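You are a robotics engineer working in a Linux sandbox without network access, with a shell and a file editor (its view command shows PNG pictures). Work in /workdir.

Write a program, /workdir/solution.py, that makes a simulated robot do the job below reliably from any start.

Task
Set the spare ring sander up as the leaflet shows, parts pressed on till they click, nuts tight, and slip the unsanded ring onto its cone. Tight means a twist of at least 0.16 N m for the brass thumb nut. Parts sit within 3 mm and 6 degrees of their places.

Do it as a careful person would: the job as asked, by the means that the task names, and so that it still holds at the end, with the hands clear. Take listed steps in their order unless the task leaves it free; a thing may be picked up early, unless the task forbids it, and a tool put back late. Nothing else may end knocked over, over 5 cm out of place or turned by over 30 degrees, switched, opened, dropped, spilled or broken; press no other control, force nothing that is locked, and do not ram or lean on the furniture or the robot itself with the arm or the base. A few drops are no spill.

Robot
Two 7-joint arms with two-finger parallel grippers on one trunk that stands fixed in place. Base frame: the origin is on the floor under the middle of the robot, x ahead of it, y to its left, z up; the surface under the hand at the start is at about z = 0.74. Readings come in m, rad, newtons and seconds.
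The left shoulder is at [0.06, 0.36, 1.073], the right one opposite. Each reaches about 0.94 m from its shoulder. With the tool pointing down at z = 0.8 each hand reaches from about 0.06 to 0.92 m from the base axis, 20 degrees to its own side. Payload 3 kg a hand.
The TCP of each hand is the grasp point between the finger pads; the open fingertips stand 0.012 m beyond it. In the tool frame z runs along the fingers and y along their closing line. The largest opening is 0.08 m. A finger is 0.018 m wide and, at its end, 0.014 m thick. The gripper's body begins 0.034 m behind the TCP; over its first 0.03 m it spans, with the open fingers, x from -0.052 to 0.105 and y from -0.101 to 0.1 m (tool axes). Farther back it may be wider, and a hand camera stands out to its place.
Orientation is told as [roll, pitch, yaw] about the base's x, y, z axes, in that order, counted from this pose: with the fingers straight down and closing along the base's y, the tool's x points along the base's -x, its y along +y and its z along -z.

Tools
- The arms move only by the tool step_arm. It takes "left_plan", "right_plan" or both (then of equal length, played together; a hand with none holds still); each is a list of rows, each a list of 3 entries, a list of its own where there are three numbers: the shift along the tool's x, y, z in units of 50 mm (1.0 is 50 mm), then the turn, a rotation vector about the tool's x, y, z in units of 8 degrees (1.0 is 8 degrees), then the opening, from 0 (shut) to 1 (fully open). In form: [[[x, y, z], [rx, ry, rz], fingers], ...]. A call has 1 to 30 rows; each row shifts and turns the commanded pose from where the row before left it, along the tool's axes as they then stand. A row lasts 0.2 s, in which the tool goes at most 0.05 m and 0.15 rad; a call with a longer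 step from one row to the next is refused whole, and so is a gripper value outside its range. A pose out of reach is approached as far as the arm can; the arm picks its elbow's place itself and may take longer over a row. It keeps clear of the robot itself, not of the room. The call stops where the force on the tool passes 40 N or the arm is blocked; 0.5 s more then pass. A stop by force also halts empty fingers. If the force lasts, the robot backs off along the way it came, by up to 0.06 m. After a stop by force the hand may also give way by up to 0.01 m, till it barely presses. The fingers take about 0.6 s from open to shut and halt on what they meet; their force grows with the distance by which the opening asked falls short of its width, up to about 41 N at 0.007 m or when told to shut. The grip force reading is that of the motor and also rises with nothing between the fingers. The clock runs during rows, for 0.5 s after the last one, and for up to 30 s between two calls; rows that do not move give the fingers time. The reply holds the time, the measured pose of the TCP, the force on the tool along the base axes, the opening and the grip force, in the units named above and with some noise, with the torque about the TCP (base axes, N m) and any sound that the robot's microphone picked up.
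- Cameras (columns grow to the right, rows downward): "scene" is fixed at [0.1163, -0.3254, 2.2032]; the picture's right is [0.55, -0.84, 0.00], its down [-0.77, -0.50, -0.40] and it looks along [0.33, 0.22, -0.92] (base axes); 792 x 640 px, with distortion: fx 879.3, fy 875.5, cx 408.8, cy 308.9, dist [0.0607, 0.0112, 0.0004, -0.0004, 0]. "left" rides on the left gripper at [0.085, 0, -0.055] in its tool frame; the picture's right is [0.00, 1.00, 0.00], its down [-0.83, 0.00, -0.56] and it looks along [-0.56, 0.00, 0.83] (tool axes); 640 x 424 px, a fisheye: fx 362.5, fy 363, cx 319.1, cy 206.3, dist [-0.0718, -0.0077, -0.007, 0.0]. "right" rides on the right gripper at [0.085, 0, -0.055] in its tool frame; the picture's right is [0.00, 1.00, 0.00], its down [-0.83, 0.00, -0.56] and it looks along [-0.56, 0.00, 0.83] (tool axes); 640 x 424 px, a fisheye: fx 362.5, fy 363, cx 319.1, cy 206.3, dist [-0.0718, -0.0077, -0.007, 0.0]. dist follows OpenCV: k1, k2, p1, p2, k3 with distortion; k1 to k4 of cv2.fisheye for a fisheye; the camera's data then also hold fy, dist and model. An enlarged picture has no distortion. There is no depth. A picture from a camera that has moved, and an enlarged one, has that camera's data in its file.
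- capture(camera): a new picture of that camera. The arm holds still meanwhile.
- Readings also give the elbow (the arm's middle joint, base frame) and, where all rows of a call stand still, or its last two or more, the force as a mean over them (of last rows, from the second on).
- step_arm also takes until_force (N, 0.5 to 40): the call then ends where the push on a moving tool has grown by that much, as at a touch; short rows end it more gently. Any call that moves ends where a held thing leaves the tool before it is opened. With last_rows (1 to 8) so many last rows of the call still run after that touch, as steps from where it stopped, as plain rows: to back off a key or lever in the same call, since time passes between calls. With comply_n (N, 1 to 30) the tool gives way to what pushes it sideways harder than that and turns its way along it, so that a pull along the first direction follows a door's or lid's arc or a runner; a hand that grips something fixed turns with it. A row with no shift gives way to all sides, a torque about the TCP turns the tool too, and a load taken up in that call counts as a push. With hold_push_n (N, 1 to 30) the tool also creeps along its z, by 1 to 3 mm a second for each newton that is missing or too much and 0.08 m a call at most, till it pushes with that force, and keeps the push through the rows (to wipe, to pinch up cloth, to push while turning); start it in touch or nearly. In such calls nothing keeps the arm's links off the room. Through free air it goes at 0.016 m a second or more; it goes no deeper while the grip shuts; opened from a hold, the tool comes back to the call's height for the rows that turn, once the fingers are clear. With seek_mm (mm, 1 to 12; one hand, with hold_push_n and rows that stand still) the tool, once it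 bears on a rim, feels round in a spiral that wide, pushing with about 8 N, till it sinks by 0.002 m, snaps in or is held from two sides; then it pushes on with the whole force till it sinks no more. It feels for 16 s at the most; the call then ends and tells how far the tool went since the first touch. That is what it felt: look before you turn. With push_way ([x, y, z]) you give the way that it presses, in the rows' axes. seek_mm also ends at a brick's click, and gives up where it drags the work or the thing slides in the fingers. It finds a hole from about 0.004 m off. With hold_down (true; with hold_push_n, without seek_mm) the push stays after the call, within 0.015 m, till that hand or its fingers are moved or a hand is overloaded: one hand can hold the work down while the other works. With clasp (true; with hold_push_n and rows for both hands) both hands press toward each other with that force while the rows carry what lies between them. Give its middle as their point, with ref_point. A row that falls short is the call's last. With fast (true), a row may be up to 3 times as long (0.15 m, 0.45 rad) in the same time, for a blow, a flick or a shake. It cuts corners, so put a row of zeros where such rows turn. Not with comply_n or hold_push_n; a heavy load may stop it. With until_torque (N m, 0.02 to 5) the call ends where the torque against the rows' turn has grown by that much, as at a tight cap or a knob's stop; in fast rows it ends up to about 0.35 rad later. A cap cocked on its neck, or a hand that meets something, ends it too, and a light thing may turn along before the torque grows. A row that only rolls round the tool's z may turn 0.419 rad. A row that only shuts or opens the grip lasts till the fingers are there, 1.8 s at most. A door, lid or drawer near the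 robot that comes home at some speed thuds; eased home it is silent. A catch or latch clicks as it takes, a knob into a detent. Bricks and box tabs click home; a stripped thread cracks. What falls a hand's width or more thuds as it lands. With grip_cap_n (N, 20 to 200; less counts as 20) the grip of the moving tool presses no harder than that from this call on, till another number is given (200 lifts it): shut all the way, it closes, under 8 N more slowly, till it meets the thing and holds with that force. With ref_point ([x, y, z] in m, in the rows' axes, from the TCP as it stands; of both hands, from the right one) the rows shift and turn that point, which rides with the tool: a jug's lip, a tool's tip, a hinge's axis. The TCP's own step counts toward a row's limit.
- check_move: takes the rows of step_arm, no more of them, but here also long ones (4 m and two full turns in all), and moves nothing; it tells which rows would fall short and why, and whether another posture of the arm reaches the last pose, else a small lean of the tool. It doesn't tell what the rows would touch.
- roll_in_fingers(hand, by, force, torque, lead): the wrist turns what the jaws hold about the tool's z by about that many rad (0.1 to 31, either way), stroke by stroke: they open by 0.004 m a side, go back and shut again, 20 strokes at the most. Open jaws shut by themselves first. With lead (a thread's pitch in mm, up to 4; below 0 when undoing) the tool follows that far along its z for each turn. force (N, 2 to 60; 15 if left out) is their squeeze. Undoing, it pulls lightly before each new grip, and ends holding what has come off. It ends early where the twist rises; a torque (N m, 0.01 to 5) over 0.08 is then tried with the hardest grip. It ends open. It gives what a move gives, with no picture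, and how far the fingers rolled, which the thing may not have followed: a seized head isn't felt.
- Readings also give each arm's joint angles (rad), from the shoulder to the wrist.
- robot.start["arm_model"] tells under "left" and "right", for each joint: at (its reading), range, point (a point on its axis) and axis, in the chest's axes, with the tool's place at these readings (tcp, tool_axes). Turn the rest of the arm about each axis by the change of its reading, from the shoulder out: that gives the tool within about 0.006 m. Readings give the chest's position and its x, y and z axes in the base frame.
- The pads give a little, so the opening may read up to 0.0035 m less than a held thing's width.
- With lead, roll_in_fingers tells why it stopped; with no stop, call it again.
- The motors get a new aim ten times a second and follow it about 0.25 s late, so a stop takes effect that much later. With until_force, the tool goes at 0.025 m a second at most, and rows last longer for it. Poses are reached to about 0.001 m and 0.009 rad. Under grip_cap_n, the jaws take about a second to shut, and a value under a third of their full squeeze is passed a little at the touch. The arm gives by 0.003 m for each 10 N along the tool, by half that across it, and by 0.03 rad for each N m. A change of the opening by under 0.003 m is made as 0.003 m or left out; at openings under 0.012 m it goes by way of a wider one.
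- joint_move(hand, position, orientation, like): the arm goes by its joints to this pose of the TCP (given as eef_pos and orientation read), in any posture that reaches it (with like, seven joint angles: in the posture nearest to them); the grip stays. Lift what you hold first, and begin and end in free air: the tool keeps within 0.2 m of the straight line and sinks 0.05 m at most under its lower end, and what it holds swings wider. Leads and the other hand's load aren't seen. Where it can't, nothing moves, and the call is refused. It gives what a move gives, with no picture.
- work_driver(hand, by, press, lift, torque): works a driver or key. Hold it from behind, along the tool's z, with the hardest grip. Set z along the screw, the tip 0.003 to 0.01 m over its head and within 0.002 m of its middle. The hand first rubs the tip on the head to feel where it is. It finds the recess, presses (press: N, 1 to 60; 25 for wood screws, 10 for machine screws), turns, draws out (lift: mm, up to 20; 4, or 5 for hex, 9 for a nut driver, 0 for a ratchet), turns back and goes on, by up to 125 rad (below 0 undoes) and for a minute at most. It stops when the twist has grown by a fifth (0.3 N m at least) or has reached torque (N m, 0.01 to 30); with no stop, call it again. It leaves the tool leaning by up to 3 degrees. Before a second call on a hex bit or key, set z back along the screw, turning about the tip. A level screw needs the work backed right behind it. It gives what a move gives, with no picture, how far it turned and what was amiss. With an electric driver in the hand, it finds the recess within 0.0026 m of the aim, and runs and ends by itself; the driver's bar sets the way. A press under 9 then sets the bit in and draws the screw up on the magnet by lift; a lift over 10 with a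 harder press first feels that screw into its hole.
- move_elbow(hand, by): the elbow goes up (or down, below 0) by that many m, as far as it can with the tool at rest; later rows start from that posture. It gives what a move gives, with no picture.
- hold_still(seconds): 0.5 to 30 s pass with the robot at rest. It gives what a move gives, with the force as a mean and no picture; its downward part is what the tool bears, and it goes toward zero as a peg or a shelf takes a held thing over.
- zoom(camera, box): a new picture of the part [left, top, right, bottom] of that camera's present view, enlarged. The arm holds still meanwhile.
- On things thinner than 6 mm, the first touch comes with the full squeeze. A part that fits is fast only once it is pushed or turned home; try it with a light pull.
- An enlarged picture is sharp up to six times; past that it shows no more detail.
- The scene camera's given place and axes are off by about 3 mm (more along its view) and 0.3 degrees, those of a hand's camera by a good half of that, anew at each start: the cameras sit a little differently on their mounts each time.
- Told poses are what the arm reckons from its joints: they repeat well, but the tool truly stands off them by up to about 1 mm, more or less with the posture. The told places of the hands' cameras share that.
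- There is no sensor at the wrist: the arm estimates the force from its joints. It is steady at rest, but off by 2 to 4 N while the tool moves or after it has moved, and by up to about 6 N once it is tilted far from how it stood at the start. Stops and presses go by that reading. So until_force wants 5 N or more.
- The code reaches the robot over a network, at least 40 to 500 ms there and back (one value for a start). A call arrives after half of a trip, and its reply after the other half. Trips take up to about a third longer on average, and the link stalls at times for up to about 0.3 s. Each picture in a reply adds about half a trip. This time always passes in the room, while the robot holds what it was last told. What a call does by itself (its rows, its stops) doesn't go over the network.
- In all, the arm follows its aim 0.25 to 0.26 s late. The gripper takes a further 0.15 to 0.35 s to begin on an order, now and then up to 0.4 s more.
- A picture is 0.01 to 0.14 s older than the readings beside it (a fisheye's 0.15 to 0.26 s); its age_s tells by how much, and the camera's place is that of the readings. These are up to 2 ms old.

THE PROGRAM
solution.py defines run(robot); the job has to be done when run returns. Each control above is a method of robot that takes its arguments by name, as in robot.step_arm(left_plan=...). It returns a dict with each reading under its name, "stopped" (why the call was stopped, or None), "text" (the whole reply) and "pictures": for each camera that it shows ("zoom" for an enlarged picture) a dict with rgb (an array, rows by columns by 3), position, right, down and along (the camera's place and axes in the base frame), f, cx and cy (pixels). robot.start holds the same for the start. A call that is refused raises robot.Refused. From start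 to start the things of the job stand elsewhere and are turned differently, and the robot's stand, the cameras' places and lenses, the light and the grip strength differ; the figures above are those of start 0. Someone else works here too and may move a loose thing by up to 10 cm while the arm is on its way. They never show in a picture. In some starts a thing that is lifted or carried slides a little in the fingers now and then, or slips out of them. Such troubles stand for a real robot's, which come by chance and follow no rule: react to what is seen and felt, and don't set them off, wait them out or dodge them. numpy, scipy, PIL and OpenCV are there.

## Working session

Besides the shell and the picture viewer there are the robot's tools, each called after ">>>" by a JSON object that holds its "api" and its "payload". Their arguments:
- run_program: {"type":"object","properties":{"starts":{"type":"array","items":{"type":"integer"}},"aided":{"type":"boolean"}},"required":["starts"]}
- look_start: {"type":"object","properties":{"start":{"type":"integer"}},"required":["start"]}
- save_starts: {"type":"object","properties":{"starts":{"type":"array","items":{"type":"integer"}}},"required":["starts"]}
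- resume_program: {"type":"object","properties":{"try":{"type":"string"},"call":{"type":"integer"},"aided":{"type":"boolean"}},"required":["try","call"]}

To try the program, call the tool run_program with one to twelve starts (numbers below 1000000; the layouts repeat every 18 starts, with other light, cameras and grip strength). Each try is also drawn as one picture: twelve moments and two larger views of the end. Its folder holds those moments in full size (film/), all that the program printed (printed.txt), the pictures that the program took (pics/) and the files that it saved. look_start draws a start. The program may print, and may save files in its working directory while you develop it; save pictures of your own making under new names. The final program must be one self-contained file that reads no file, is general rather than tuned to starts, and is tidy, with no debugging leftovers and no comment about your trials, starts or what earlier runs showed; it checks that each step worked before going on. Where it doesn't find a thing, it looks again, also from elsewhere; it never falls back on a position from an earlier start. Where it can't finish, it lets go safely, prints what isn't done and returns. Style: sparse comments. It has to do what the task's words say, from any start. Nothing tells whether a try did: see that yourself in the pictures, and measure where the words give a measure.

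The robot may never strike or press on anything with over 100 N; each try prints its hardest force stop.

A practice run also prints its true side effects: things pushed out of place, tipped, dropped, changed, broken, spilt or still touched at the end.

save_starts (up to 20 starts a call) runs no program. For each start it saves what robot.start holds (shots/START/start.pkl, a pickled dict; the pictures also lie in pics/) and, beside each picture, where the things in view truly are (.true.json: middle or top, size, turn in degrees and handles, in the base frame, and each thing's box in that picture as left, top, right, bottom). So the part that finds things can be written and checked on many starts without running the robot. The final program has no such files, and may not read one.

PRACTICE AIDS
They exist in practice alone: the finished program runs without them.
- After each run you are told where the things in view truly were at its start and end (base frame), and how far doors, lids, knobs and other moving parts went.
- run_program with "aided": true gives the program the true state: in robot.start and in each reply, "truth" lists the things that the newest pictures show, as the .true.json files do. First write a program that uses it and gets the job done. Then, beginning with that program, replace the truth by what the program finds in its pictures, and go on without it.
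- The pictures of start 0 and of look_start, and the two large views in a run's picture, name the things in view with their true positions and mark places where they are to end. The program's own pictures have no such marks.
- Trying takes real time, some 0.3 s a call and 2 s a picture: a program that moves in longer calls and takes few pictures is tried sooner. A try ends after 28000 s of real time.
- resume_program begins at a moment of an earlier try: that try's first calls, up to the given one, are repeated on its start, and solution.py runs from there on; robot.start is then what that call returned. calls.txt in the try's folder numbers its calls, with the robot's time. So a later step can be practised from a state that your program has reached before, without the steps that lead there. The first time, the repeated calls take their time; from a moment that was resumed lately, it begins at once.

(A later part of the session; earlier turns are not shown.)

```bash
cd /workdir; cat src/e_plan.py
```

```text
# ---------------------------------------------------------------- planning

class Part:
    def __init__(self, seat):
        self.seat, self.kind = seat, seat.kind
        self.frame = self.hint = self.site = None
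        self.presses, self.searches, self.failures = 0, 0, []
        self.read = self.placed = self.fast = self.done = False

    def points(self):
        return apply(self.frame, self.kind.points)


class Bench:
    """What stands where, and the ways through it."""

    def __init__(self):
        self.motor, self.leaflets, self.bumps = pose((0, 0, 0.74)), None, []
        self.parts = [Part(seat) for seat in SEATS]

    @property
    def level(self):
        return self.motor[2, 3]

    def part(self, kind):
        return next(part for part in self.parts if part.kind is kind)

    def ledge(self):
        """The height of the sander's flat top, which the cover raises."""
        return self.level + (204 if self.part(COVER).placed else 162) * MM

    def place_motor(self, frame):
        self.motor, self.leaflets = frame, self.leaflets or []
        for part in self.parts:
            if part.seat.pocket is not None:
                part.frame = frame @ part.seat.pocket

    def open_ground(self, place):
        """Whether a thing at that place is neither a print on the leaflet nor a thing of the other job."""
        return distance(KEEP_OFF, self.motor, place[None])[0] > 0.015 and all(
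            distance(LEAFLET, frame, place[None])[0] > 0 for frame in self.leaflets)

    def solids(self, but=None, fixed=(*MOTOR, *RACK, *KEEP_OFF)):
        if self.leaflets is None:
            return []
        parts = [(part.kind.shapes, part.frame) for part in self.parts if part.frame is not None and part is not but]
        return [(fixed, self.motor), *((LEAFLET, frame) for frame in self.leaflets), *parts]

    def room(self, points, radii, solids, within=0.02):
        nearest = np.minimum(points[..., 2] - self.level, within)
        for shapes, frame in solids:
            nearest = np.minimum(nearest, distance(shapes, frame, points, within))
        return (nearest - radii).min(-1)

    def clearance(self, arm, hands, gap, solids, every=1):
        """The room that hand and arm keep at each pose, beyond what they need."""
        wrist, elbow, _ = posture(arm.side, hands)
        place, way = hands[:, :3, 3], hands[:, :3, 2]
        inward = arm.side * unit(np.cross(way, place - wrist))
        links = [place - way * 0.2, place - way * 0.25,
                 *(wrist + (elbow - wrist) * share + inward * aside for share, aside, _ in FOREARM_BALLS)]
        return np.minimum(self.room(apply(hands, hand_points(gap)[::every]), HAND_ROOM[::every], solids),
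                          self.room(np.stack(links, 1), np.r_[0.068, 0.068, FOREARM_BALLS[:, 2]], solids, 0.085))

    def laden(self, arm, hands, gaps):
        """The same, with what the hand holds or else with the fingers at any of these openings."""
        solids = self.solids()
        if not arm.load:
            return np.min([self.clearance(arm, hands, gap, solids) for gap in gaps], 0)
        points = apply(hands @ inverse(arm.grip), arm.load.kind.points)
        return np.minimum(self.clearance(arm, hands, arm.opening, solids), self.room(points, 2 * MM, solids))

    def route(self, arm, goal):
        """Poses that take the hand and its load to `goal` by the lowest free way."""
        start, gaps = arm.aim, [arm.gap, arm.opening] if abs(arm.gap - arm.opening) > 2 * MM else [arm.gap]
        STATE['goal'] = goal  #DEV

        def above(end, height, draw):
            home = unit((arm.shoulder - end[:3, 3]) * (1, 1, 0))
            return shifted(end, Z * max(0, height - end[2, 3]) + home * draw)

        def upright(end):
            out = unit((end[:3, 3] - arm.shoulder) * (1, 1, 0))
            axes = turn(swing(end[:3, 2], -Z)) @ end[:3, :3]
            return pose(np.r_[(arm.shoulder + 0.5 * out)[:2], self.level + 0.32], axes)

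        ends = np.array([start, goal])
        end_room, end_reach = self.laden(arm, ends, gaps), posture(arm.side, ends)[2].min()
        vias = [[]] + [[above(start, height, draws[0]), above(goal, height, draws[1])]
                       for draws in ((0, 0), (0.06, 0), (0, 0.06), (0.1, 0.1), (0.22, 0.22))
                       for height in self.level + np.array([0.08, 0.13, 0.19, 0.26, 0.32, 0.4])]
        exits = [[end, end @ pose(-Z * 0.06), above(end, end[2, 3] + 0.08, 0), above(end, end[2, 3] + 0.04, 0.08)]
                 for end in ends]
        vias += [[out, upright(start), upright(goal), back] for out, back in itertools.product(*exits)]
        for wanted, via in itertools.product((10 * MM, 4 * MM, MM, -3 * MM), vias):
            for long_way in (False, True):
                corners = [start, *via, goal]
                legs = [(*pair, long_way and k == len(via) // 2) for k, pair in enumerate(zip(corners, corners[1:]))]
                hands = np.vstack([glide(*leg, stride=0.015) for leg in legs])
                if posture(arm.side, hands)[2].min() < min(0, end_reach - 0.05):
                    continue
                away = length(hands[:, None, :3, 3] - ends[:, :3, 3], axis=-1)
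                needed = np.minimum(wanted, (end_room + 0.15 * away).min(1) - MM)
                if all((self.laden(arm, hands[k::4], gaps) >= needed[k::4]).all() for k in (2, 0, 1, 3) if k < len(hands)):
                    moves = [glide(*leg) for leg in legs if sum(apart(*leg[:2])) > 1e-4]
                    if wanted < 4 * MM or len(via) > 2: log('route', wanted / MM, len(via), long_way)  #DEV
                    return [hand for move in moves for hand in (*move, move[-1])] or [goal]
        raise NoWay('there is no free way for the hand')

    def viewpoint(self, arm, points, but=None, axes=None, unlike=None, span=None, side=Z):
        """The cost and pose of a good view of the points from `side`, with the hand in `axes` if given; `unlike`
        is an eye to keep away from."""
        middle = points.mean(0)
        span = span or max(0.14, 2.5 * length(points - middle, axis=1).max())
        points = points[::len(points) // 40 + 1]
        if axes is None:
            aims = [(0.5 * s, 0, 1) for s in (BOTH if arm.load else [0])]
            axes = [leaning(yaw * DEG, tilt * DEG) for yaw in range(0, 360, 30) for tilt in (-20, 0, 17, 34, 50)]
        else:
            aims, axes = [(u, v, 1) for u in (0, -0.35, 0.35) for v in (0, -0.2, -0.36, 0.2)], [axes]
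        options = [(pose(middle - each @ apply(CAMERA, unit(np.array([aim])) * span * far)[0], each),
                    2 * (far - 1) + 0.5 * length(aim[:2])) for each in axes for aim in aims for far in (1, 1.3, 1.7)]
        hands, costs = (np.array(each) for each in zip(*options))
        eyes = (hands @ CAMERA)[:, :3, 3]
        costs += 2 * (1 - unit(eyes - middle) @ side) + 2 * length(hands[:, :3, 3] - arm.pose[:3, 3], axis=1)
        costs += 0.3 * length(turn_of(arm.pose[:3, :3].T @ hands[:, :3, :3]), axis=1)
        if unlike is not None:
            costs += 10 * np.maximum(0, 0.5 - length(swing(unit(eyes - middle), unit(unlike - middle)), axis=1))
        costs[(posture(arm.side, hands)[2] < 0.2) | (hands[:, 2, 3] < self.level + 0.07)] = np.inf
        best = np.inf, None
        for k in np.argsort(costs):
            if costs[k] >= best[0]:
                break
            if self.laden(arm, hands[k:k + 1], (FULL_GAP, 0))[0] > 10 * MM:
                hiders = self.solids(but) + arm.solids(hands[k], arm.opening if arm.load else FULL_GAP)
                cost = costs[k] + 6 * (1 - in_view(points, eyes[k], hiders, 0).mean())
                best = min(best, (cost, hands[k]), key=lambda each: each[0])
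        return best

    def stance(self, arms, hands, gap, part, stroke, off):
        """The first arm and pose from which the hand can come in along `stroke` and touch the part alone;
        the part was seen `off` the axis of its seat."""
        for slack, hand, arm in itertools.product((0, 1.5 * MM), hands, arms):
            ends = shifted(hand, np.array([0 * stroke, -stroke]))
            if posture(arm.side, ends)[2].min() > 0.3 and self.clearance(arm, shifted(ends, -off), gap, self.solids(part)).min() > -slack:
                return arm, ends
        raise NoWay('the hand cannot get at it')

    def free_spots(self, part, near):
        """Places on the bench with room round them, those on the way between the points `near` first."""
        grid = np.array([(x, y, 0) for x in np.arange(-0.34, 0.1, 0.03) for y in np.arange(-0.46, 0.47, 0.03)])
        grid = apply(self.motor, grid)
        room = np.min([distance(shapes, frame, grid + Z * height, 0.2) for shapes, frame in self.solids(part)
                       for height in (0.005, 0.088)], axis=0) - part.kind.size
        costs = sum(length((grid - point)[:, :2], axis=1) for point in near) - 4 * np.minimum(room, 0.09)
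        costs += 3 * np.maximum(0, grid[:, 0] - 0.7) + 3 * np.maximum(0, 0.42 - grid[:, 0])
        spots = []
        for k in np.argsort(costs):
            if room[k] > 0.03 and all(length((grid[k] - spot)[:2]) > 0.1 for spot in spots + self.bumps):
                spots.append(grid[k])
        return spots[:8]


class Choices:
    """What each grip costs an arm with the part at each of `frames`; clashes are looked for only when needed."""

    def __init__(self, bench, arm, part, frames, seated=False, extra=0.0, held=False):
        self.bench, self.arm, self.part, self.frames, self.seated = bench, arm, part, frames, seated
        kind = part.kind
        self.grips, self.widths = (arm.grip[None], np.array([arm.width])) if held else (kind.grips, kind.widths)
        lean = np.arccos(np.clip(-frames[:, 2, :3] @ self.grips[:, :3, 2].T, -1, 1))
        self.costs = np.full(lean.shape, np.inf)
        rows, columns = np.nonzero((lean < 64 * DEG) & np.isfinite(extra))
        hands = frames[rows] @ self.grips[columns]
        low = np.minimum((hands[:, 2] @ HAND_CORNERS.T).min(1) - 5 * MM, (hands[:, 2] @ PAD_CORNERS.T).min(1) - MM)
        reach = posture(arm.side, hands)[2]
        costs = 1.5 * lean[rows, columns] ** 2 + 3 * np.maximum(0, 0.6 - reach) + (0 if held else kind.costs[columns] / 2)
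        for failed, hand in part.failures:
            costs += 0.7 * (failed is arm) * alike(hands, hand)
        self.costs[rows, columns] = np.where((low > bench.level) & (reach > 0.15), costs, np.inf)
        self.costs += extra
        self.best, self.exits = self.costs.min(0), {}

    def confirm(self, grip):
        """Whether the grip's best frame is known to be free; if not, it is looked into."""
        row = self.costs[:, grip].argmin()
        if (row, grip) in self.exits:
            return True
        room, self.exits[row, grip] = self.way_out(self.frames[row], self.grips[grip], self.widths[grip])
        self.costs[row, grip] += max(0, 1 - room / (3 * MM)) ** 2 if room > 0 else np.inf
        self.best[grip] = self.costs[:, grip].min()
        if len(self.exits) == 25:
            self.sift()
        return False

    def sift(self):
        """Strikes out at one go the grips in which a few points of the hand clash already."""
        solids = self.bench.solids(self.part)
        spread = np.sign(hand_points(0.1)[:, 1] - hand_points(0)[:, 1])[:, None] * Y / 2
        for some in (np.s_[::60], np.s_[7::17]):
            rows, columns = np.nonzero(np.isfinite(self.costs))
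            points = hand_points(SPARE)[some] + self.widths[columns, None, None] * spread[some]
            clash = self.bench.room(apply(self.frames[rows] @ self.grips[columns], points), HAND_ROOM[some], solids, 5 * MM) <= 0
            self.costs[rows[clash], columns[clash]] = np.inf
        self.best = self.costs.min(0)

    def way_out(self, frame, grip, width):
        """The room left at the grip and on the best way from it, and the poses of that way."""
        bench, arm, kind, seat = self.bench, self.arm, self.part.kind, self.part.seat
        hand, others = frame @ grip, bench.solids(self.part)
        everything = [*others, (kind.shapes, frame)]
        if bench.room(apply(hand, hand_points(width + SPARE)), HAND_ROOM, everything, 6 * MM) <= 0:
            return 0, None
        entry = np.linspace(0, seat.depth + 14 * MM, 6) if self.seated else np.zeros(1)
        hands = shifted(hand, entry[:, None] * (bench.motor[:3, :3] @ seat.way))
        room = bench.clearance(arm, hands, width, others).min() * (posture(arm.side, hands)[2].min() > 0.1)
        back = -hand[:3, 2]
        for out in (Z, back, unit(back * (1, 1, 0) + 0.2 * Z)) if room > 0 else ():
            hands = shifted(hand, np.r_[[0 * Z], Z * 0.01 + np.linspace(0, 0.05, 5)[:, None] * out])
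            free = min(room, bench.clearance(arm, hands, width + SPARE, everything).min())
            if free > 0 and posture(arm.side, hands)[2].min() > 0 and (
                    self.seated or bench.room(apply(hands[1:] @ inverse(grip), kind.points), MM, others).min() > 0):
                return free, hands[[0, 1, -1]]
        return 0, None

    def forbid(self, frame):
        self.costs[alike(self.frames, frame)] = np.inf
        self.best = self.costs.min(0)

    def chosen(self, grip):
        row = self.costs[:, grip].argmin()
        return self.frames[row], self.exits[row, grip]


class Move:
    """One carry: the arm, its grip, the way out from the part, the part's next frame and the way out from that."""

    def __init__(self, cost, take, put, grip):
        self.cost, self.arm, self.seated, self.width = cost, put.arm, put.seated, put.widths[grip]
        self.grip, self.source = put.grips[grip], take.chosen(grip)[1]
        self.frame, self.target = put.chosen(grip)


def pair_up(take, put, limit=np.inf):
    """The cheapest carry between two sets of choices, or None."""
    while True:
        costs = take.best + put.best
        grip = costs.argmin()
        if costs[grip] >= limit:
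            return None
        if take.confirm(grip) and put.confirm(grip):
            return Move(costs[grip], take, put, grip)


def best_of(takes, puts, limit=12):
    best = None
    for take, put in zip(takes, puts):
        best = pair_up(take, put, best.cost if best else limit) or best
    return best


def plan(bench, arms, part):
    """The next carry for a part: to its seat if one grip serves both ends, else to a better place on the bench;
    None if the hand cannot get at it."""
    kind = part.kind
    goals = bench.motor @ part.seat.frame @ kind.twins
    extra = np.zeros((len(goals), 1))
    if kind.reverse is not None:
        goals, extra = np.r_[goals, goals @ pose(axes=turn(kind.reverse))], np.r_[extra, extra + 3]
    fits = [Choices(bench, arm, part, goals, True, extra + 0.5 * k) for k, arm in enumerate(arms)]

    def grabs(frame):
        return [Choices(bench, arm, part, kind.lying(frame, bench.level) @ kind.twins) for arm in arms]

    def lay(takes, rest, spots, leads_on):
        for place in spots:
            frames, costs = kind.set_down(rest, place)
            puts = [Choices(bench, take.arm, part, frames, extra=costs[:, None] + np.where(take.best < np.inf, 0.5 * k, np.inf))
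                    for k, take in enumerate(takes)]
            for _ in range(5):
                move = best_of(takes, puts)
                if not move or leads_on(move.frame):
                    break
                for put in puts:
                    put.forbid(move.frame)
                move = None
            if move:
                return move
        return None

    takes = [Choices(bench, arm, part, part.frame @ kind.twins) for arm in arms]
    move = best_of(takes, fits)
    if not move and best_of(takes, takes, 20):
        spots, handiest = bench.free_spots(part, [part.frame[:3, 3], goals[0, :3, 3]]), kind.rests[0]
        move = lay(takes, handiest, spots, lambda frame: best_of(grabs(frame), fits, 3))
        for rest in kind.rests[1:]:
            move = move or lay(takes, rest, spots, lambda frame: lay(grabs(frame), handiest, spots[:3], lambda _: True))
        for rest in kind.rests:
            move = move or lay(takes, rest, spots, lambda _: True)
    return move


def rake_shifts(bench, part):
    """Slides over the bench that bring the part into more open ground or nearer, as (gain, shift), best first."""
    middle, tall = part.frame[:3, 3], bench.solids(part, (*CASING, *SHAFT, *STUB, *KEEP_OFF))

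    def ease(places):
        room = np.min([distance(shapes, frame, places + Z * height, 0.1) for shapes, frame in tall for height in (0, 0.06)], 0)
        far = np.min([length(places - SHOULDER * (1, side, 1), axis=-1) for side in BOTH], 0)
        return room - np.maximum(0, far - 0.76)

    angles, spans = np.arange(0, 360, 15)[:, None] * DEG, np.arange(9) * 0.01
    ways = unit(turn(angles * Z) @ part.frame[:3, np.abs(part.frame[2, :3]).argmin()] * (1, 1, 0))
    shifts = ways[:, None] * spans[:, None]
    room = bench.room(part.points() + Z * 3 * MM + shifts[:, :, None], 0, bench.solids(part), 4 * MM)
    gains = ease(middle + shifts) - ease(middle[None]) + 0.1 * spans
    gains *= np.cumprod(room > room[:, :1] - MM, 1) * (1 - 0.6 * (not part.kind.round) * np.sin(2 * angles) ** 4)
    found = [(row[k], each[k]) for row, each in zip(gains, shifts) for k in {row.argmax(), row[:4].argmax()}]
    return sorted((each for each in found if each[0] > 8 * MM), key=lambda each: -each[0])


def rake_stroke(bench, arm, grip, part):
    """The best slide that the taper's tip can give the part: its gain, then the shift and the hand's poses
    above the stroke, at its start and at its end."""
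    tip = np.r_[part.frame[:2, 3], bench.level + np.clip(1.2 * (part.frame[2, 3] - bench.level), 7 * MM, 16 * MM)]
    points = part.points()[part.points()[:, 2] > tip[2] - 3 * MM] - tip
    spine = np.arange(-67.5, 68, 7.5)[:, None] * MM * Z
    radii = np.minimum(8.1 * MM - 0.096 * spine[:, 2], 11.6 * MM)
    limits = np.array([1, 1, np.pi, 0 if part.kind.round else 9 * MM])

    def judge(trials, shift):
        """Scores and strokes of trials: the taper's slant and spin, and its tip's place across the part."""
        way, axes = unit(shift), turn(trials[:, :3] * (1, 1, 0)) @ DOWN @ turn(trials[:, 2:3] * Z)
        ups, overhang = -axes[:, None, :, 2], -axes[:, :, 2] @ way
        back = (points[:, 2] * (overhang[:, None] / ups[..., 2] + 0.1) - points @ way).max(1, keepdims=True) + 6 * MM
        path = (tip + trials[:, 3:] * np.cross(Z, way) - back * way)[:, None] + np.linspace(0, 1, 4)[:, None] * (shift + 5 * MM * way)
        tapers = pose(np.concatenate([path[:, ::3] + 0.05 * ups, path], 1) + 67.5 * MM * ups, axes[:, None])
        strokes = tapers @ grip
        lean, reach = np.arccos(np.clip(-strokes[:, 0, 2, 2], -1, 1)), posture(arm.side, strokes)[2].min(1)
        slant = length(trials[:, :2], axis=1)
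        able = (lean < 66 * DEG) & (reach > 0.2) & (overhang < 0.5) & (slant < 1)
        room = np.full(len(trials), -np.inf)
        room[able] = np.min([bench.room(apply(tapers[able], spine), radii + 2 * MM, bench.solids(part)).min(1),
                             *(bench.clearance(arm, strokes[able, k], 23 * MM, bench.solids(), 3) for k in (2, 5))], 0)
        costs = slant ** 2 + lean ** 2 + 2 * np.maximum(0, overhang) + 3 * np.maximum(0, 0.6 - reach) + 60 * np.abs(trials[:, 3])
        return np.minimum(room, 8 * MM) / (2 * MM) - costs, strokes

    for gain, shift in rake_shifts(bench, part):
        trials = RANDOM.uniform(-1, 1, (2500, 4)) * limits
        for spread in (0.1, 0.05, 0.03, 0):
            scores, strokes = judge(trials, shift)
            best = np.argsort(-scores)[:12]
            trials = np.r_[trials[best], trials[best].repeat(12, 0) + RANDOM.normal(size=(144, 4)) * limits * (1, 1, 0.5, 3) * spread]
            trials[:, 3] = trials[:, 3].clip(-limits[3], limits[3])
        for score, stroke in zip(scores[best], strokes[best]):
            if score > -4 and bench.clearance(arm, stroke, 23 * MM, bench.solids()).min() > 0:
                return gain, (shift, *stroke[[0, 2, -1]])
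    return 0, None


def rake_grip(bench, arms, taper, part):
    """The move that takes the taper as nearly along the fingers as can be, with the arm that rakes best."""
    best = 0, None
    for arm in arms:
        take = Choices(bench, arm, taper, taper.frame @ TAPER.twins, extra=8 * (1 - TAPER.grips[:, 2, 2]) + 60 * (TAPER.grips[:, 2, 3] + 0.06))
        if move := pair_up(take, take):
            best = max(best, (rake_stroke(bench, arm, move.grip, part)[0], move), key=lambda each: each[0])
    return best[1]
```

```bash
cd /workdir; cat src/f_job.py
```

```text
# ---------------------------------------------------------------- the job

# Places to look at more closely, in the motor's frame.
STATIONS = [(0.1, 0.15), (0.1, 0.4), (-0.1, 0.4), (-0.3, 0.25), (-0.3, -0.05), (-0.3, -0.35), (-0.05, -0.5),
            (-0.05, -0.22), (0.16, -0.05), (-0.08, 0.15)]
# Shares of a thing's edges that a picture has to show.
FAINT, FAIR, CLEAR = 0.4, 0.55, 0.66


class Job:
    def __init__(self, robot):
        self.robot, self.bench = robot, Bench()
        self.arms = [Arm(robot, 'right'), Arm(robot, 'left')]  # the one at work comes first
        self.overview, self.sites = [], []

    def park(self, arm):
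        arm.move(self.bench.route(arm, pose((0.33, 0.56 * arm.side, 1.12), DOWN)))

    def go(self, arm, goal):
        """Takes the hand to `goal`, the other arm being parked; a wound arm is straightened first."""
        for _ in range(2):
            if arm is not self.arms[0] or arm.wound:
                self.park(self.arms[0])
                self.arms.sort(key=lambda each: each is not arm)
                arm.straighten()
            arm.move(self.bench.route(arm, goal), rest=1)
            if not arm.wound:
                break

    def view(self, points, arms=None, **options):
        """Brings a camera to where it sees the points well; gives its arm."""
        views = [(*self.bench.viewpoint(arm, points, **options), arm) for arm in arms or self.arms]
        _, hand, arm = min(views, key=lambda each: each[0] + (each[2] is not self.arms[0]))
        if hand is None:
            raise NoWay('there is no place to see it from')
        arm.gap = arm.gap if arm.load else FULL_GAP
        self.go(arm, hand)
        return arm

    # ------------------------------------------------------------ finding

    def survey(self):
        bench, (right, left) = self.bench, self.arms
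        for x in (0.58, 0.5, 0.42):
            for arm, y in ((left, 0.36), (left, 0.03), (right, -0.36)):
                self.go(arm, pose((x, y, 1.22), leaning(0, 25 * DEG)) @ pose(-CAMERA[:3, 3]))
                if arm.eye is CAMERA:
                    arm.calibrate()
                self.overview.append(arm.capture())
            if self.find_motor():
                break
        else:
            raise Trouble('the sander was not found')
        self.find_leaflet()
        site = self.site(self.arms[0] if bench.motor[1, 3] < 0.03 else left, TOP, None)
        bench.place_motor(pose(np.r_[site[:2, 3], bench.level], site[:3, :3]))

    def find_motor(self):
        views = [(picture, picture.likeness(GREEN), picture.uncovered([])) for picture in self.overview]
        places = spot(views, np.array((0.065, 0.085)), (0.45, -0.5, 0.85), (0.95, 0.5, 0.85), [0], 5 * MM)
        for (_, place, _), yaw in itertools.product(places[:2], (0, 10, -10, 22, -22, 35, -35)):
            frame = pose((*place[:2], self.bench.level), turn(Z * yaw * DEG))
            frame, _ = locate(self.overview, MOTOR, frame, (15, 15, 1, 0, 0, 4), step=4 * MM)
            frame, share = locate(self.overview, MOTOR, frame, (4, 4, 1, 0, 0, 1.5), step=3 * MM)
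            if share > 0.45:
                self.bench.place_motor(frame)
                return True
        return False

    def find_leaflet(self):
        bench = self.bench
        solids, middle = bench.solids(fixed=MOTOR), bench.motor[:3, 3]
        views = [(picture, picture.likeness(WHITE), picture.uncovered(solids)) for picture in self.overview]
        for _, place, yaw in spot(views, np.array((0.012, 0.21)), middle + (0.03, -0.7, 0), middle + (0.2, 0.2, 0),
                                  np.arange(-12, 13, 3) * DEG)[:1]:
            frames = [pose(place - 12 * MM * X, turn(Z * yaw)) @ pose(Y * along) for along in np.arange(-3, 4) * 0.035]
            for sigma in ((6, 25, 0, 0, 0, 2), (3, 8, 0, 0, 0, 1)):
                fits = [locate(self.overview, LEAFLET_RIM, frame, sigma, hiders=solids, step=8 * MM) for frame in frames]
                frames = [frame for frame, _ in sorted(fits, key=lambda each: -each[1])[:3]]
            bench.leaflets.append(frames[0])

    def site(self, arm, shapes, axes):
        """The motor's frame as this arm finds it from those shapes, with its hand turned much as in `axes`."""
        bench = self.bench
        for known, known_axes, frame in self.sites:
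            if known == (arm, shapes) and length(turn_of(known_axes.T @ axes)) < 35 * DEG:
                return frame
        points = apply(bench.motor, skin([shape for shape in shapes if shape is not HUBS], 6 * MM))
        rest = [shape for shape in MOTOR if shape not in shapes]
        pictures, eye = [], None
        for _ in range(2):
            try:
                self.view(points, [arm], axes=axes, unlike=eye)
            except NoWay:
                self.view(points, [arm], unlike=eye)
            pictures.append(arm.zoom(points, 12 * MM))
            eye = pictures[-1].frame[:3, 3]
        frame, share = locate(pictures, shapes, bench.motor, (2.5, 2.5, 1.5, 0, 0, 0.3),
                              hiders=bench.solids(fixed=rest), step=MM)
        frame = frame if share > FAINT else bench.motor
        if axes is not None:
            self.sites.append(((arm, shapes), axes, frame))
        return frame

    def candidates(self, part):
        """Places where the overview shows the part's colour, as (score, place), those near its last place first."""
        kind, bench = part.kind, self.bench
        solids, middle = bench.solids(part, MOTOR), bench.motor[:3, 3]
        views = [(picture, picture.likeness(kind.colour), picture.uncovered(solids)) for picture in self.overview]
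        found = [] if part.hint is None else [(0.26, part.hint)]
        for rest in kind.rests:
            points = apply(kind.standing(rest, 0 * Z), kind.points)
            height = 0.7 * points[:, 2].max()
            found += [each[:2] for each in spot(views, np.abs(points[:, :2]).max(0), middle + (-0.45, -0.62, height),
                                                middle + (0.26, 0.52, height), np.arange(0, 180, 15) * DEG)]
        return sorted(found, key=lambda each: (part.hint is not None and 2 * min(0.2, length((each[1] - part.hint)[:2]))) - each[0])

    def identify(self, part, place, level, arms):
        """Looks closely for the part round a place, from two sides; gives the share of its edges seen and its frame."""
        kind, bench = part.kind, self.bench
        around = patch(place, level + 0.015, max(kind.size, 0.02))
        pictures, eye = [], None
        for _ in range(2):
            arms = [self.view(around, arms, but=part, span=max(0.2, 0.08 + kind.size), unlike=eye)]
            pictures.append(arms[0].zoom(around, 22 * MM))
            eye = pictures[-1].frame[:3, 3]
        solids = [] if level > bench.level else bench.solids(part, MOTOR)
        share, frame = recognise(pictures, kind, np.r_[place[:2], level], solids)
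        log('identify', place / MM, 'share', share, frame[:3, 3] / MM, 'up', frame[2, :3])  #DEV
        return share * bench.open_ground(frame[:3, 3]), frame

    def sightings(self, part, arms):
        """Looks round the bench, from the part's last place outward; yields (share, frame) for each likely spot."""
        bench, tried = self.bench, []
        stations = [bench.motor @ (*station, 0, 1) for station in STATIONS]
        if part.hint is not None:
            if part.hint[2] > bench.ledge() and distance(TOP[:1], bench.motor, np.r_[part.hint[:2], bench.level + 0.15][None])[0] < 0.02:
                with suppress(NoWay):
                    share, frame = self.identify(part, part.hint, bench.ledge(), arms)
                    yield share - 0.15, frame  # the sander's own edges lie close by
            stations = [part.hint, *sorted(stations, key=lambda each: length(each[:2] - part.hint[:2]))]
        looks = [(None, 0.25)] * bool(self.overview) + [(station, 0.25) for station in stations] + [(None, 0)] * 3
        for station, least in looks:
            if station is not None:
                points = patch(station, bench.level + 0.01, 0.06)
                with suppress(NoWay):
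                    self.overview.append(self.view(points, arms, but=part, span=0.3).capture())
            fresh = (place for score, place in self.candidates(part) if score > least and bench.open_ground(place)
                     and all(length((place - each)[:2]) > 0.025 for each in tried))
            for place in itertools.islice(fresh, 2):
                tried.append(place)
                with suppress(NoWay):
                    yield self.identify(part, place, bench.level, arms)

    def find(self, part, arms=None):
        log('== find', part.kind.name)  #DEV
        best = 0.5, None
        if part.hint is not None:
            self.overview = []
        for count, sighting in enumerate(self.sightings(part, arms)):
            best = max(best, sighting, key=lambda each: each[0])
            if best[0] > max(0.64, 0.72 - 0.02 * count):
                break
        part.frame, part.read = best[1], False
        if part.frame is None:
            self.overview, part.searches = [], part.searches + 1
            raise Trouble(f'the {part.kind.name} was not found')

    def read_label(self, part):
        """Looks for the print on the capacitor's broad sides, which tells its top from its foot."""
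        points = part.points()
        faces = sorted((part.frame[:3, 0] * s for s in BOTH), key=lambda face: face[0] - face[2])
        for face in faces:
            if face[2] > -0.5 and not part.read:
                with suppress(NoWay):
                    frame = label_upright(self.view(points, but=part, side=2 * unit(face + Z)).zoom(points), part.frame)
                    if frame is not None:
                        part.frame, part.read = frame, True

    def lose(self, part, why):
        part.hint, part.frame, part.placed = part.frame[:3, 3], None, False
        raise Trouble(why)

    # ------------------------------------------------------------ handling

    def take(self, part, move):
        """Grips and lifts the part; gives False if it lies too differently for this move."""
        arm, kind = move.arm, part.kind
        arm.gap = move.width + SPARE
        self.go(arm, move.source[-1])
        picture = arm.zoom(part.points(), 10 * MM)
        frame, share = locate([picture], kind.shapes, part.frame, (3, 3, 0.5, 0, 0, 3), hiders=self.bench.solids(part))
        if share < FAINT:
            self.lose(part, 'it is not where it was')
        shift, angle = apart(frame, part.frame)
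        grip, above, hover = frame @ inverse(part.frame) @ move.source
        part.frame = frame
        if shift > 5 * MM or angle > 6 * DEG:
            return False
        arm.move([above], 0.03, rest=1)
        trouble = 'the fingers met something' if arm.approach(grip, 10, 3 * MM) > 1.5 * MM else None
        if not trouble:
            for cap in (20, kind.squeeze):
                arm.set_gap(0, grip_cap_n=cap)
            log('gripped', arm.opening / MM, 'for', move.width / MM)  #DEV
            if -3.5 * MM < arm.opening - move.width < 1.5 * MM:
                arm.load, arm.width, arm.grip, part.frame = part, move.width, move.grip, None
            else:
                trouble = 'the fingers did not close on it'
                arm.set_gap(move.width + SPARE)
        arm.move([above, hover], 0.02)
        if trouble:
            self.lose(part, trouble)
        return True

    def check_grip(self, arm):
        """Measures how the load sits in the fingers."""
        kind, frame = arm.load.kind, arm.pose @ inverse(arm.grip)
        picture = arm.zoom(apply(frame, kind.points))
        picture.hiders.pop()
        best = FAINT, frame
        for wide in (1, 3):
            if best[0] < CLEAR:
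                found, share = locate([picture], kind.shapes, frame, (1.5 * wide, 0.3, 1.5 * wide, 1, 3 * wide, 1),
                                      picture.hand @ pose(Z * 6 * MM), self.bench.solids(), MM)
                best = max(best, (share - 0.03 * (wide - 1), found), key=lambda each: each[0])
        arm.grip = inverse(best[1]) @ picture.hand

    def let_go(self, arm, move):
        part, arm.load = arm.load, None
        part.frame = arm.pose @ inverse(arm.grip)
        arm.set_gap(arm.width + SPARE)
        arm.move(shifted(arm.aim, (move.target[1:] - move.target[0])[:, :3, 3]), 0.02, rest=1)

    def set_down(self, arm, move):
        part = arm.load
        self.go(arm, move.target[-1])
        self.check_grip(arm)
        if arm.approach(shifted(move.frame @ arm.grip, Z * 10 * MM), 10, 5 * MM) > 3 * MM:
            self.bench.bumps.append(move.frame[:3, 3])
            arm.move(move.target[-1:], 0.01, rest=1)
            raise Trouble('something is in the way')
        arm.approach(shifted(move.frame @ arm.grip, -Z * 0.7 * MM), 6)
        self.let_go(arm, move)
        part.frame = part.kind.lying(part.frame, self.bench.level)

    def put_away(self, arm):
        """Lays down whatever the hand holds; long parts go back into the rack."""
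        part, kind, bench = arm.load, arm.load.kind, self.bench
        self.check_grip(arm)
        if kind in (TAPER, CONE):
            put = Choices(bench, arm, part, bench.motor @ part.seat.pocket @ kind.twins, held=True)
            if move := pair_up(put, put):
                self.set_down(arm, move)
                part.frame = move.frame
                return
        spots = bench.free_spots(part, [arm.pose[:3, 3]])
        for lift, rest, place in itertools.product((0, 3 * MM, 7 * MM), kind.rests, spots):
            frames, costs = kind.set_down(rest, place + Z * lift)
            put = Choices(bench, arm, part, frames, extra=costs[:, None], held=True)
            if move := pair_up(put, put):
                self.set_down(arm, move)
                return
        raise Trouble('there is no place to lay it down')

    def insert(self, arm, move, site):
        part, seat, clicks = arm.load, arm.load.seat, arm.clicks
        frame, way = site @ inverse(self.bench.motor) @ move.frame, site[:3, :3] @ seat.way
        ready, enough = way * (seat.depth + 14 * MM), seat.detent + 3.5 * MM

        def short():
            return (arm.pose - frame @ arm.grip)[:3, 3] @ way

        def follow_slide():
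            """Looks whether the part has slid in the fingers and, if it is not home, makes up for that."""
            before = arm.pose @ inverse(arm.grip)
            self.check_grip(arm)
            slide = across((arm.pose @ inverse(arm.grip) - before)[:3, 3], way)
            if length(slide) > MM and short() > enough and arm.clicks == clicks:
                log('slid', slide / MM)  #DEV
                arm.move([shifted(arm.aim, -slide)], MM, rest=1)

        self.go(arm, shifted(frame @ arm.grip, ready + site[:3, :3] @ seat.aside))
        for _ in range(3):
            self.check_grip(arm)
            home = frame @ arm.grip
            arm.move(shifted(home, np.array([ready, way * (seat.depth + 4 * MM)])), 0.01, rest=1)
            entered = arm.approach(shifted(home, way * max(seat.depth - 5 * MM, -MM)), 8, MM) < 2.5 * MM
            for attempt in range(3):
                if (entered or attempt) and short() > 0 and arm.clicks == clicks:
                    arm.approach(shifted(arm.aim, -way * (short() + 1.5 * MM)), 10, 2.5 * MM)
                follow_slide()
                past_rim = attempt or short() < seat.depth - 3 * MM
                if attempt == 2 or arm.clicks > clicks or (past_rim and short() < enough):
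                    break
                arm.feel(-way)
                log('felt', short() / MM, (arm.pose - home)[:3, 3] / MM)  #DEV
            if short() < enough or arm.clicks > clicks:
                break
            arm.move([shifted(arm.aim, ready - way * short())], 4 * MM, rest=1)
        else:
            self.sites = []
            raise Trouble('it does not go on')
        log('in', short() / MM, 'clicks', arm.clicks - clicks)  #DEV
        if seat.detent and arm.clicks == clicks and part.kind is not CONE:
            arm.push(-way, 23, seat.detent + 4 * MM)
        part.site, part.presses, part.placed, part.fast = site, 0, True, arm.clicks > clicks
        self.let_go(arm, move)
        slid = seat.detent * (not part.fast) - (part.frame - frame)[:3, 3] @ way
        part.frame = shifted(part.frame, way * max(0, slid))

    def carry(self, part):
        if part.kind is CAPACITOR:
            self.read_label(part)
        move = plan(self.bench, self.arms, part)
        if not move:
            return self.rake(part)
        arm = move.arm
        log('== carry', part.kind.name, arm.name, describe(move.source[0]), '>', describe(move.target[0]), move.seated, move.cost)  #DEV
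        try:
            site = move.seated and self.site(arm, part.seat.site, move.target[0, :3, :3])
            if self.take(part, move):
                self.insert(arm, move, site) if move.seated else self.set_down(arm, move)
        except Trouble:
            part.failures += [(arm, move.source[0]), (arm, move.target[0])]
            raise

    def rake(self, part):
        """Draws a part that no hand can get at into the open, with the steel taper."""
        bench = self.bench
        taper = bench.part(TAPER)
        move = not (taper.placed or taper is part or taper.frame is None) and rake_grip(bench, self.arms, taper, part)
        if not move:
            self.lose(part, 'the hand cannot get at it')
        arm = move.arm
        log('== rake', part.kind.name, arm.name, describe(move.source[0]))  #DEV
        if not self.take(taper, move):
            return
        for _ in range(6):
            self.check_grip(arm)
            gain, stroke = rake_stroke(bench, arm, arm.grip, part)
            if not gain:
                break
            shift, above, start, end = stroke
            log('stroke', describe(start), (part.frame - bench.motor)[:2, 3] / MM, shift[:2] / MM)  #DEV
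            self.go(arm, above)
            if arm.approach(start, 5, 4 * MM) < 3 * MM:
                arm.follow([end], 4 * MM, rest=1, until_force=8)
            part.hint, part.frame = part.frame[:3, 3] + shift, None
            back = shifted(arm.aim, -unit(shift) * 6 * MM)
            arm.move([back, shifted(back, (above - start)[:3, 3])], 0.01, rest=1)
            self.find(part, [arm])
            if plan(bench, self.arms, part):
                break
        self.put_away(arm)

    # ------------------------------------------------------------ making fast

    def proud(self, part):
        """How far the part stands out of its seat."""
        arm, seat, best = self.arms[0], part.seat, (FAINT, None)
        for look in range(3):
            if best[0] > FAIR:
                break
            if look:
                arm = self.view(part.points(), but=part, unlike=(arm.pose @ CAMERA)[:3, 3])
            frame, share = locate([arm.zoom(part.points())], part.kind.shapes, part.frame, (0.7, 0.7, 2.5, 1, 1, 1),
                                  part.frame, self.bench.solids(part), MM)
            best = max(best, (share, frame), key=lambda each: each[0])
        if best[1] is None:
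            self.lose(part, 'it is not on its seat')
        part.frame = best[1]
        return (inverse(part.site) @ part.frame - seat.frame)[:3, 3] @ seat.way

    def press(self, part):
        """Presses on the part's back with the fingers until it clicks or, if it has no click, stops."""
        seat, bench = part.seat, self.bench
        way, gap = bench.motor[:3, :3] @ seat.way, seat.fork * MM
        back = part.frame[:3, 3] + way * part.kind.points[:, 2].max()
        corners = np.array([(x, 7 * MM * (part.kind in (TAPER, CONE)), z) for x in (-9 * MM, 9 * MM) for z in (-2 * MM, 12 * MM)])
        hands = []
        for lean in sorted(itertools.product((0, 7, -7, 15, -15, 28, -28), repeat=2), key=length):
            for yaw in range(0, 360, 90):
                axes = bench.motor[:3, :3] @ turn(np.r_[lean, 0] * DEG) @ leaning(yaw * DEG, 0)
                ahead = corners @ axes.T @ -way
                if abs(axes[:, 1] @ way) < 0.08:
                    hands.append(pose(back - axes @ corners[ahead > ahead.max() - MM].mean(0), axes))
        off = across(back - (bench.motor @ seat.frame)[:3, 3], way)
        arm, (touch, ready) = bench.stance(self.arms, hands, gap, part, -way * 12 * MM, off)
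        log('== press', arm.name, describe(touch))  #DEV
        arm.gap, clicks = gap, arm.clicks
        self.go(arm, ready)
        arm.move([shifted(touch, way * 4 * MM)], 0.01)
        arm.approach(shifted(touch, -way * 5 * MM), 6 if seat.detent else 9, MM)
        if seat.detent and arm.clicks == clicks:
            sag = across(back - (part.site @ seat.frame)[:3, 3], way) * (part.kind in (TAPER, CONE))
            arm.push(-way, 35, seat.detent + 12 * MM, -sag)
        part.presses, part.fast = part.presses + 1, part.fast or arm.clicks > clicks
        arm.move([ready, shifted(ready, Z * 0.04)], 0.01, rest=1)

    def tighten(self, part):
        """Runs the nut down its stud until it is tight."""
        bench = self.bench
        middle = np.r_[part.frame[:2, 3], bench.level + 222 * MM]
        for lean, arm in itertools.product(range(0, 14, 2), self.arms):
            out = unit((middle - arm.shoulder) * (1, 1, 0))
            hand = pose(middle, turn(np.cross(out, Z) * lean * DEG) @ leaning(np.arctan2(out[1], out[0]) - arm.side * 45 * DEG, 0))
            if posture(arm.side, shifted(hand, Z * 0.025))[2] > 0.25:
                break
        else:
            raise Trouble('the hand cannot get at it')
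        log('== tighten', arm.name, lean)  #DEV
        arm.gap = 24 * MM + SPARE
        self.go(arm, shifted(hand, Z * 0.025))
        for _ in range(5):
            arm.approach(hand, 8, 4 * MM)
            stopped = arm.read(self.robot.roll_in_fingers(hand=arm.name, by=16, torque=0.3, lead=1))
            arm.aim = arm.pose
            log('rolled', stopped, (arm.pose - hand)[:3, 3] / MM)  #DEV
            arm.set_gap(24 * MM + SPARE)
            if stopped:
                part.fast = 'torque' in stopped
                break
        arm.move([shifted(arm.aim, Z * 0.025)], 0.01, rest=1)
        part.frame[2, 3] = bench.level + 214 * MM

    def sprung(self):
        """Whether a click fit has been heard to come loose and has not clicked again."""
        clicked = sum(part.fast for part in self.bench.parts if part.seat.detent)
        return sum(arm.clicks - arm.pops for arm in self.arms) < clicked

    def secure(self, part):
        """Checks the part on its seat and makes it fast; gives whether it is done."""
        seat, proud = part.seat, self.proud(part)
        log('proud', proud / MM, 'fast', part.fast)  #DEV
        if part.kind is NUT and 'tighten' in SKIP: return True  #DEV
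        bearer = self.bench.part(CONE) if part.kind is RING else part
        if self.sprung() and bearer.seat.detent and bearer.presses < 5:
            self.press(bearer)
        elif part.kind is NUT:
            if part.fast and proud < -4 * MM:
                return True
            self.tighten(part)
        elif proud < 4 * MM and (part.fast or seat.fork is None):
            return True
        elif part.kind is CAPACITOR:
            self.read_label(part)
            if part.frame[2, 2] < 0 or part.presses > 2 or proud > (4 if part.presses else 7.5) * MM:
                part.placed, self.sites = False, []
            else:
                self.press(part)
        elif seat.fork is None:
            part.placed, self.sites = False, []
        elif proud < 2.5 * MM + part.presses * 0.5 * MM and (not seat.detent or part.presses > 2 and proud < MM):
            return True
        else:
            self.press(part)
        return False

    def mount(self, part):
        for _ in range(30):
            if part.searches > 2:
                break
            try:
                if self.arms[0].load:
                    self.put_away(self.arms[0])
                for lost in sorted(self.bench.parts, key=lambda each: each.kind is not PAN):
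                    if lost.frame is None and (lost is part or not lost.searches):
                        self.find(lost)
                if not part.placed:
                    self.carry(part)
                elif self.secure(part):
                    part.done, part.frame = True, self.bench.motor @ part.seat.frame
                    return
            except (Trouble, self.robot.Refused) as trouble:
                log('TROUBLE', part.kind.name, trouble); dump(self)  #DEV
                if hopeless(part, trouble): break  #DEV
                print(f'{part.kind.name}: {trouble}')
            except Exception:  #DEV
                log('CRASH', traceback.format_exc()); print('CRASH')  #DEV
                if hopeless(part, ''): break  #DEV
        if not KEEP_ON:  #DEV
            raise Trouble(f'the {part.kind.name} could not be fitted')

    def finish(self):
        for arm in self.arms:
            for _ in range(3):
                if arm.load:
                    with suppress(Trouble):
                        self.put_away(arm)
            self.park(arm)


def run(robot):
    job = Job(robot)
    try:
        job.survey()
        for part in job.bench.parts:
            if skipped(part): continue  #DEV
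            job.mount(part)
    except (Trouble, robot.Refused) as trouble:
        print('Stopped:', trouble)
    try:
        job.finish()
    except (Trouble, robot.Refused) as trouble:
        print('Could not clear the hands:', trouble)
    left = [part.kind.name for part in job.bench.parts if not part.done]
    left += ['a click fit that came loose'] * job.sprung()
    print('Not done: ' + ', '.join(left) if left else 'The sander is set up and the ring is on its cone.')
```

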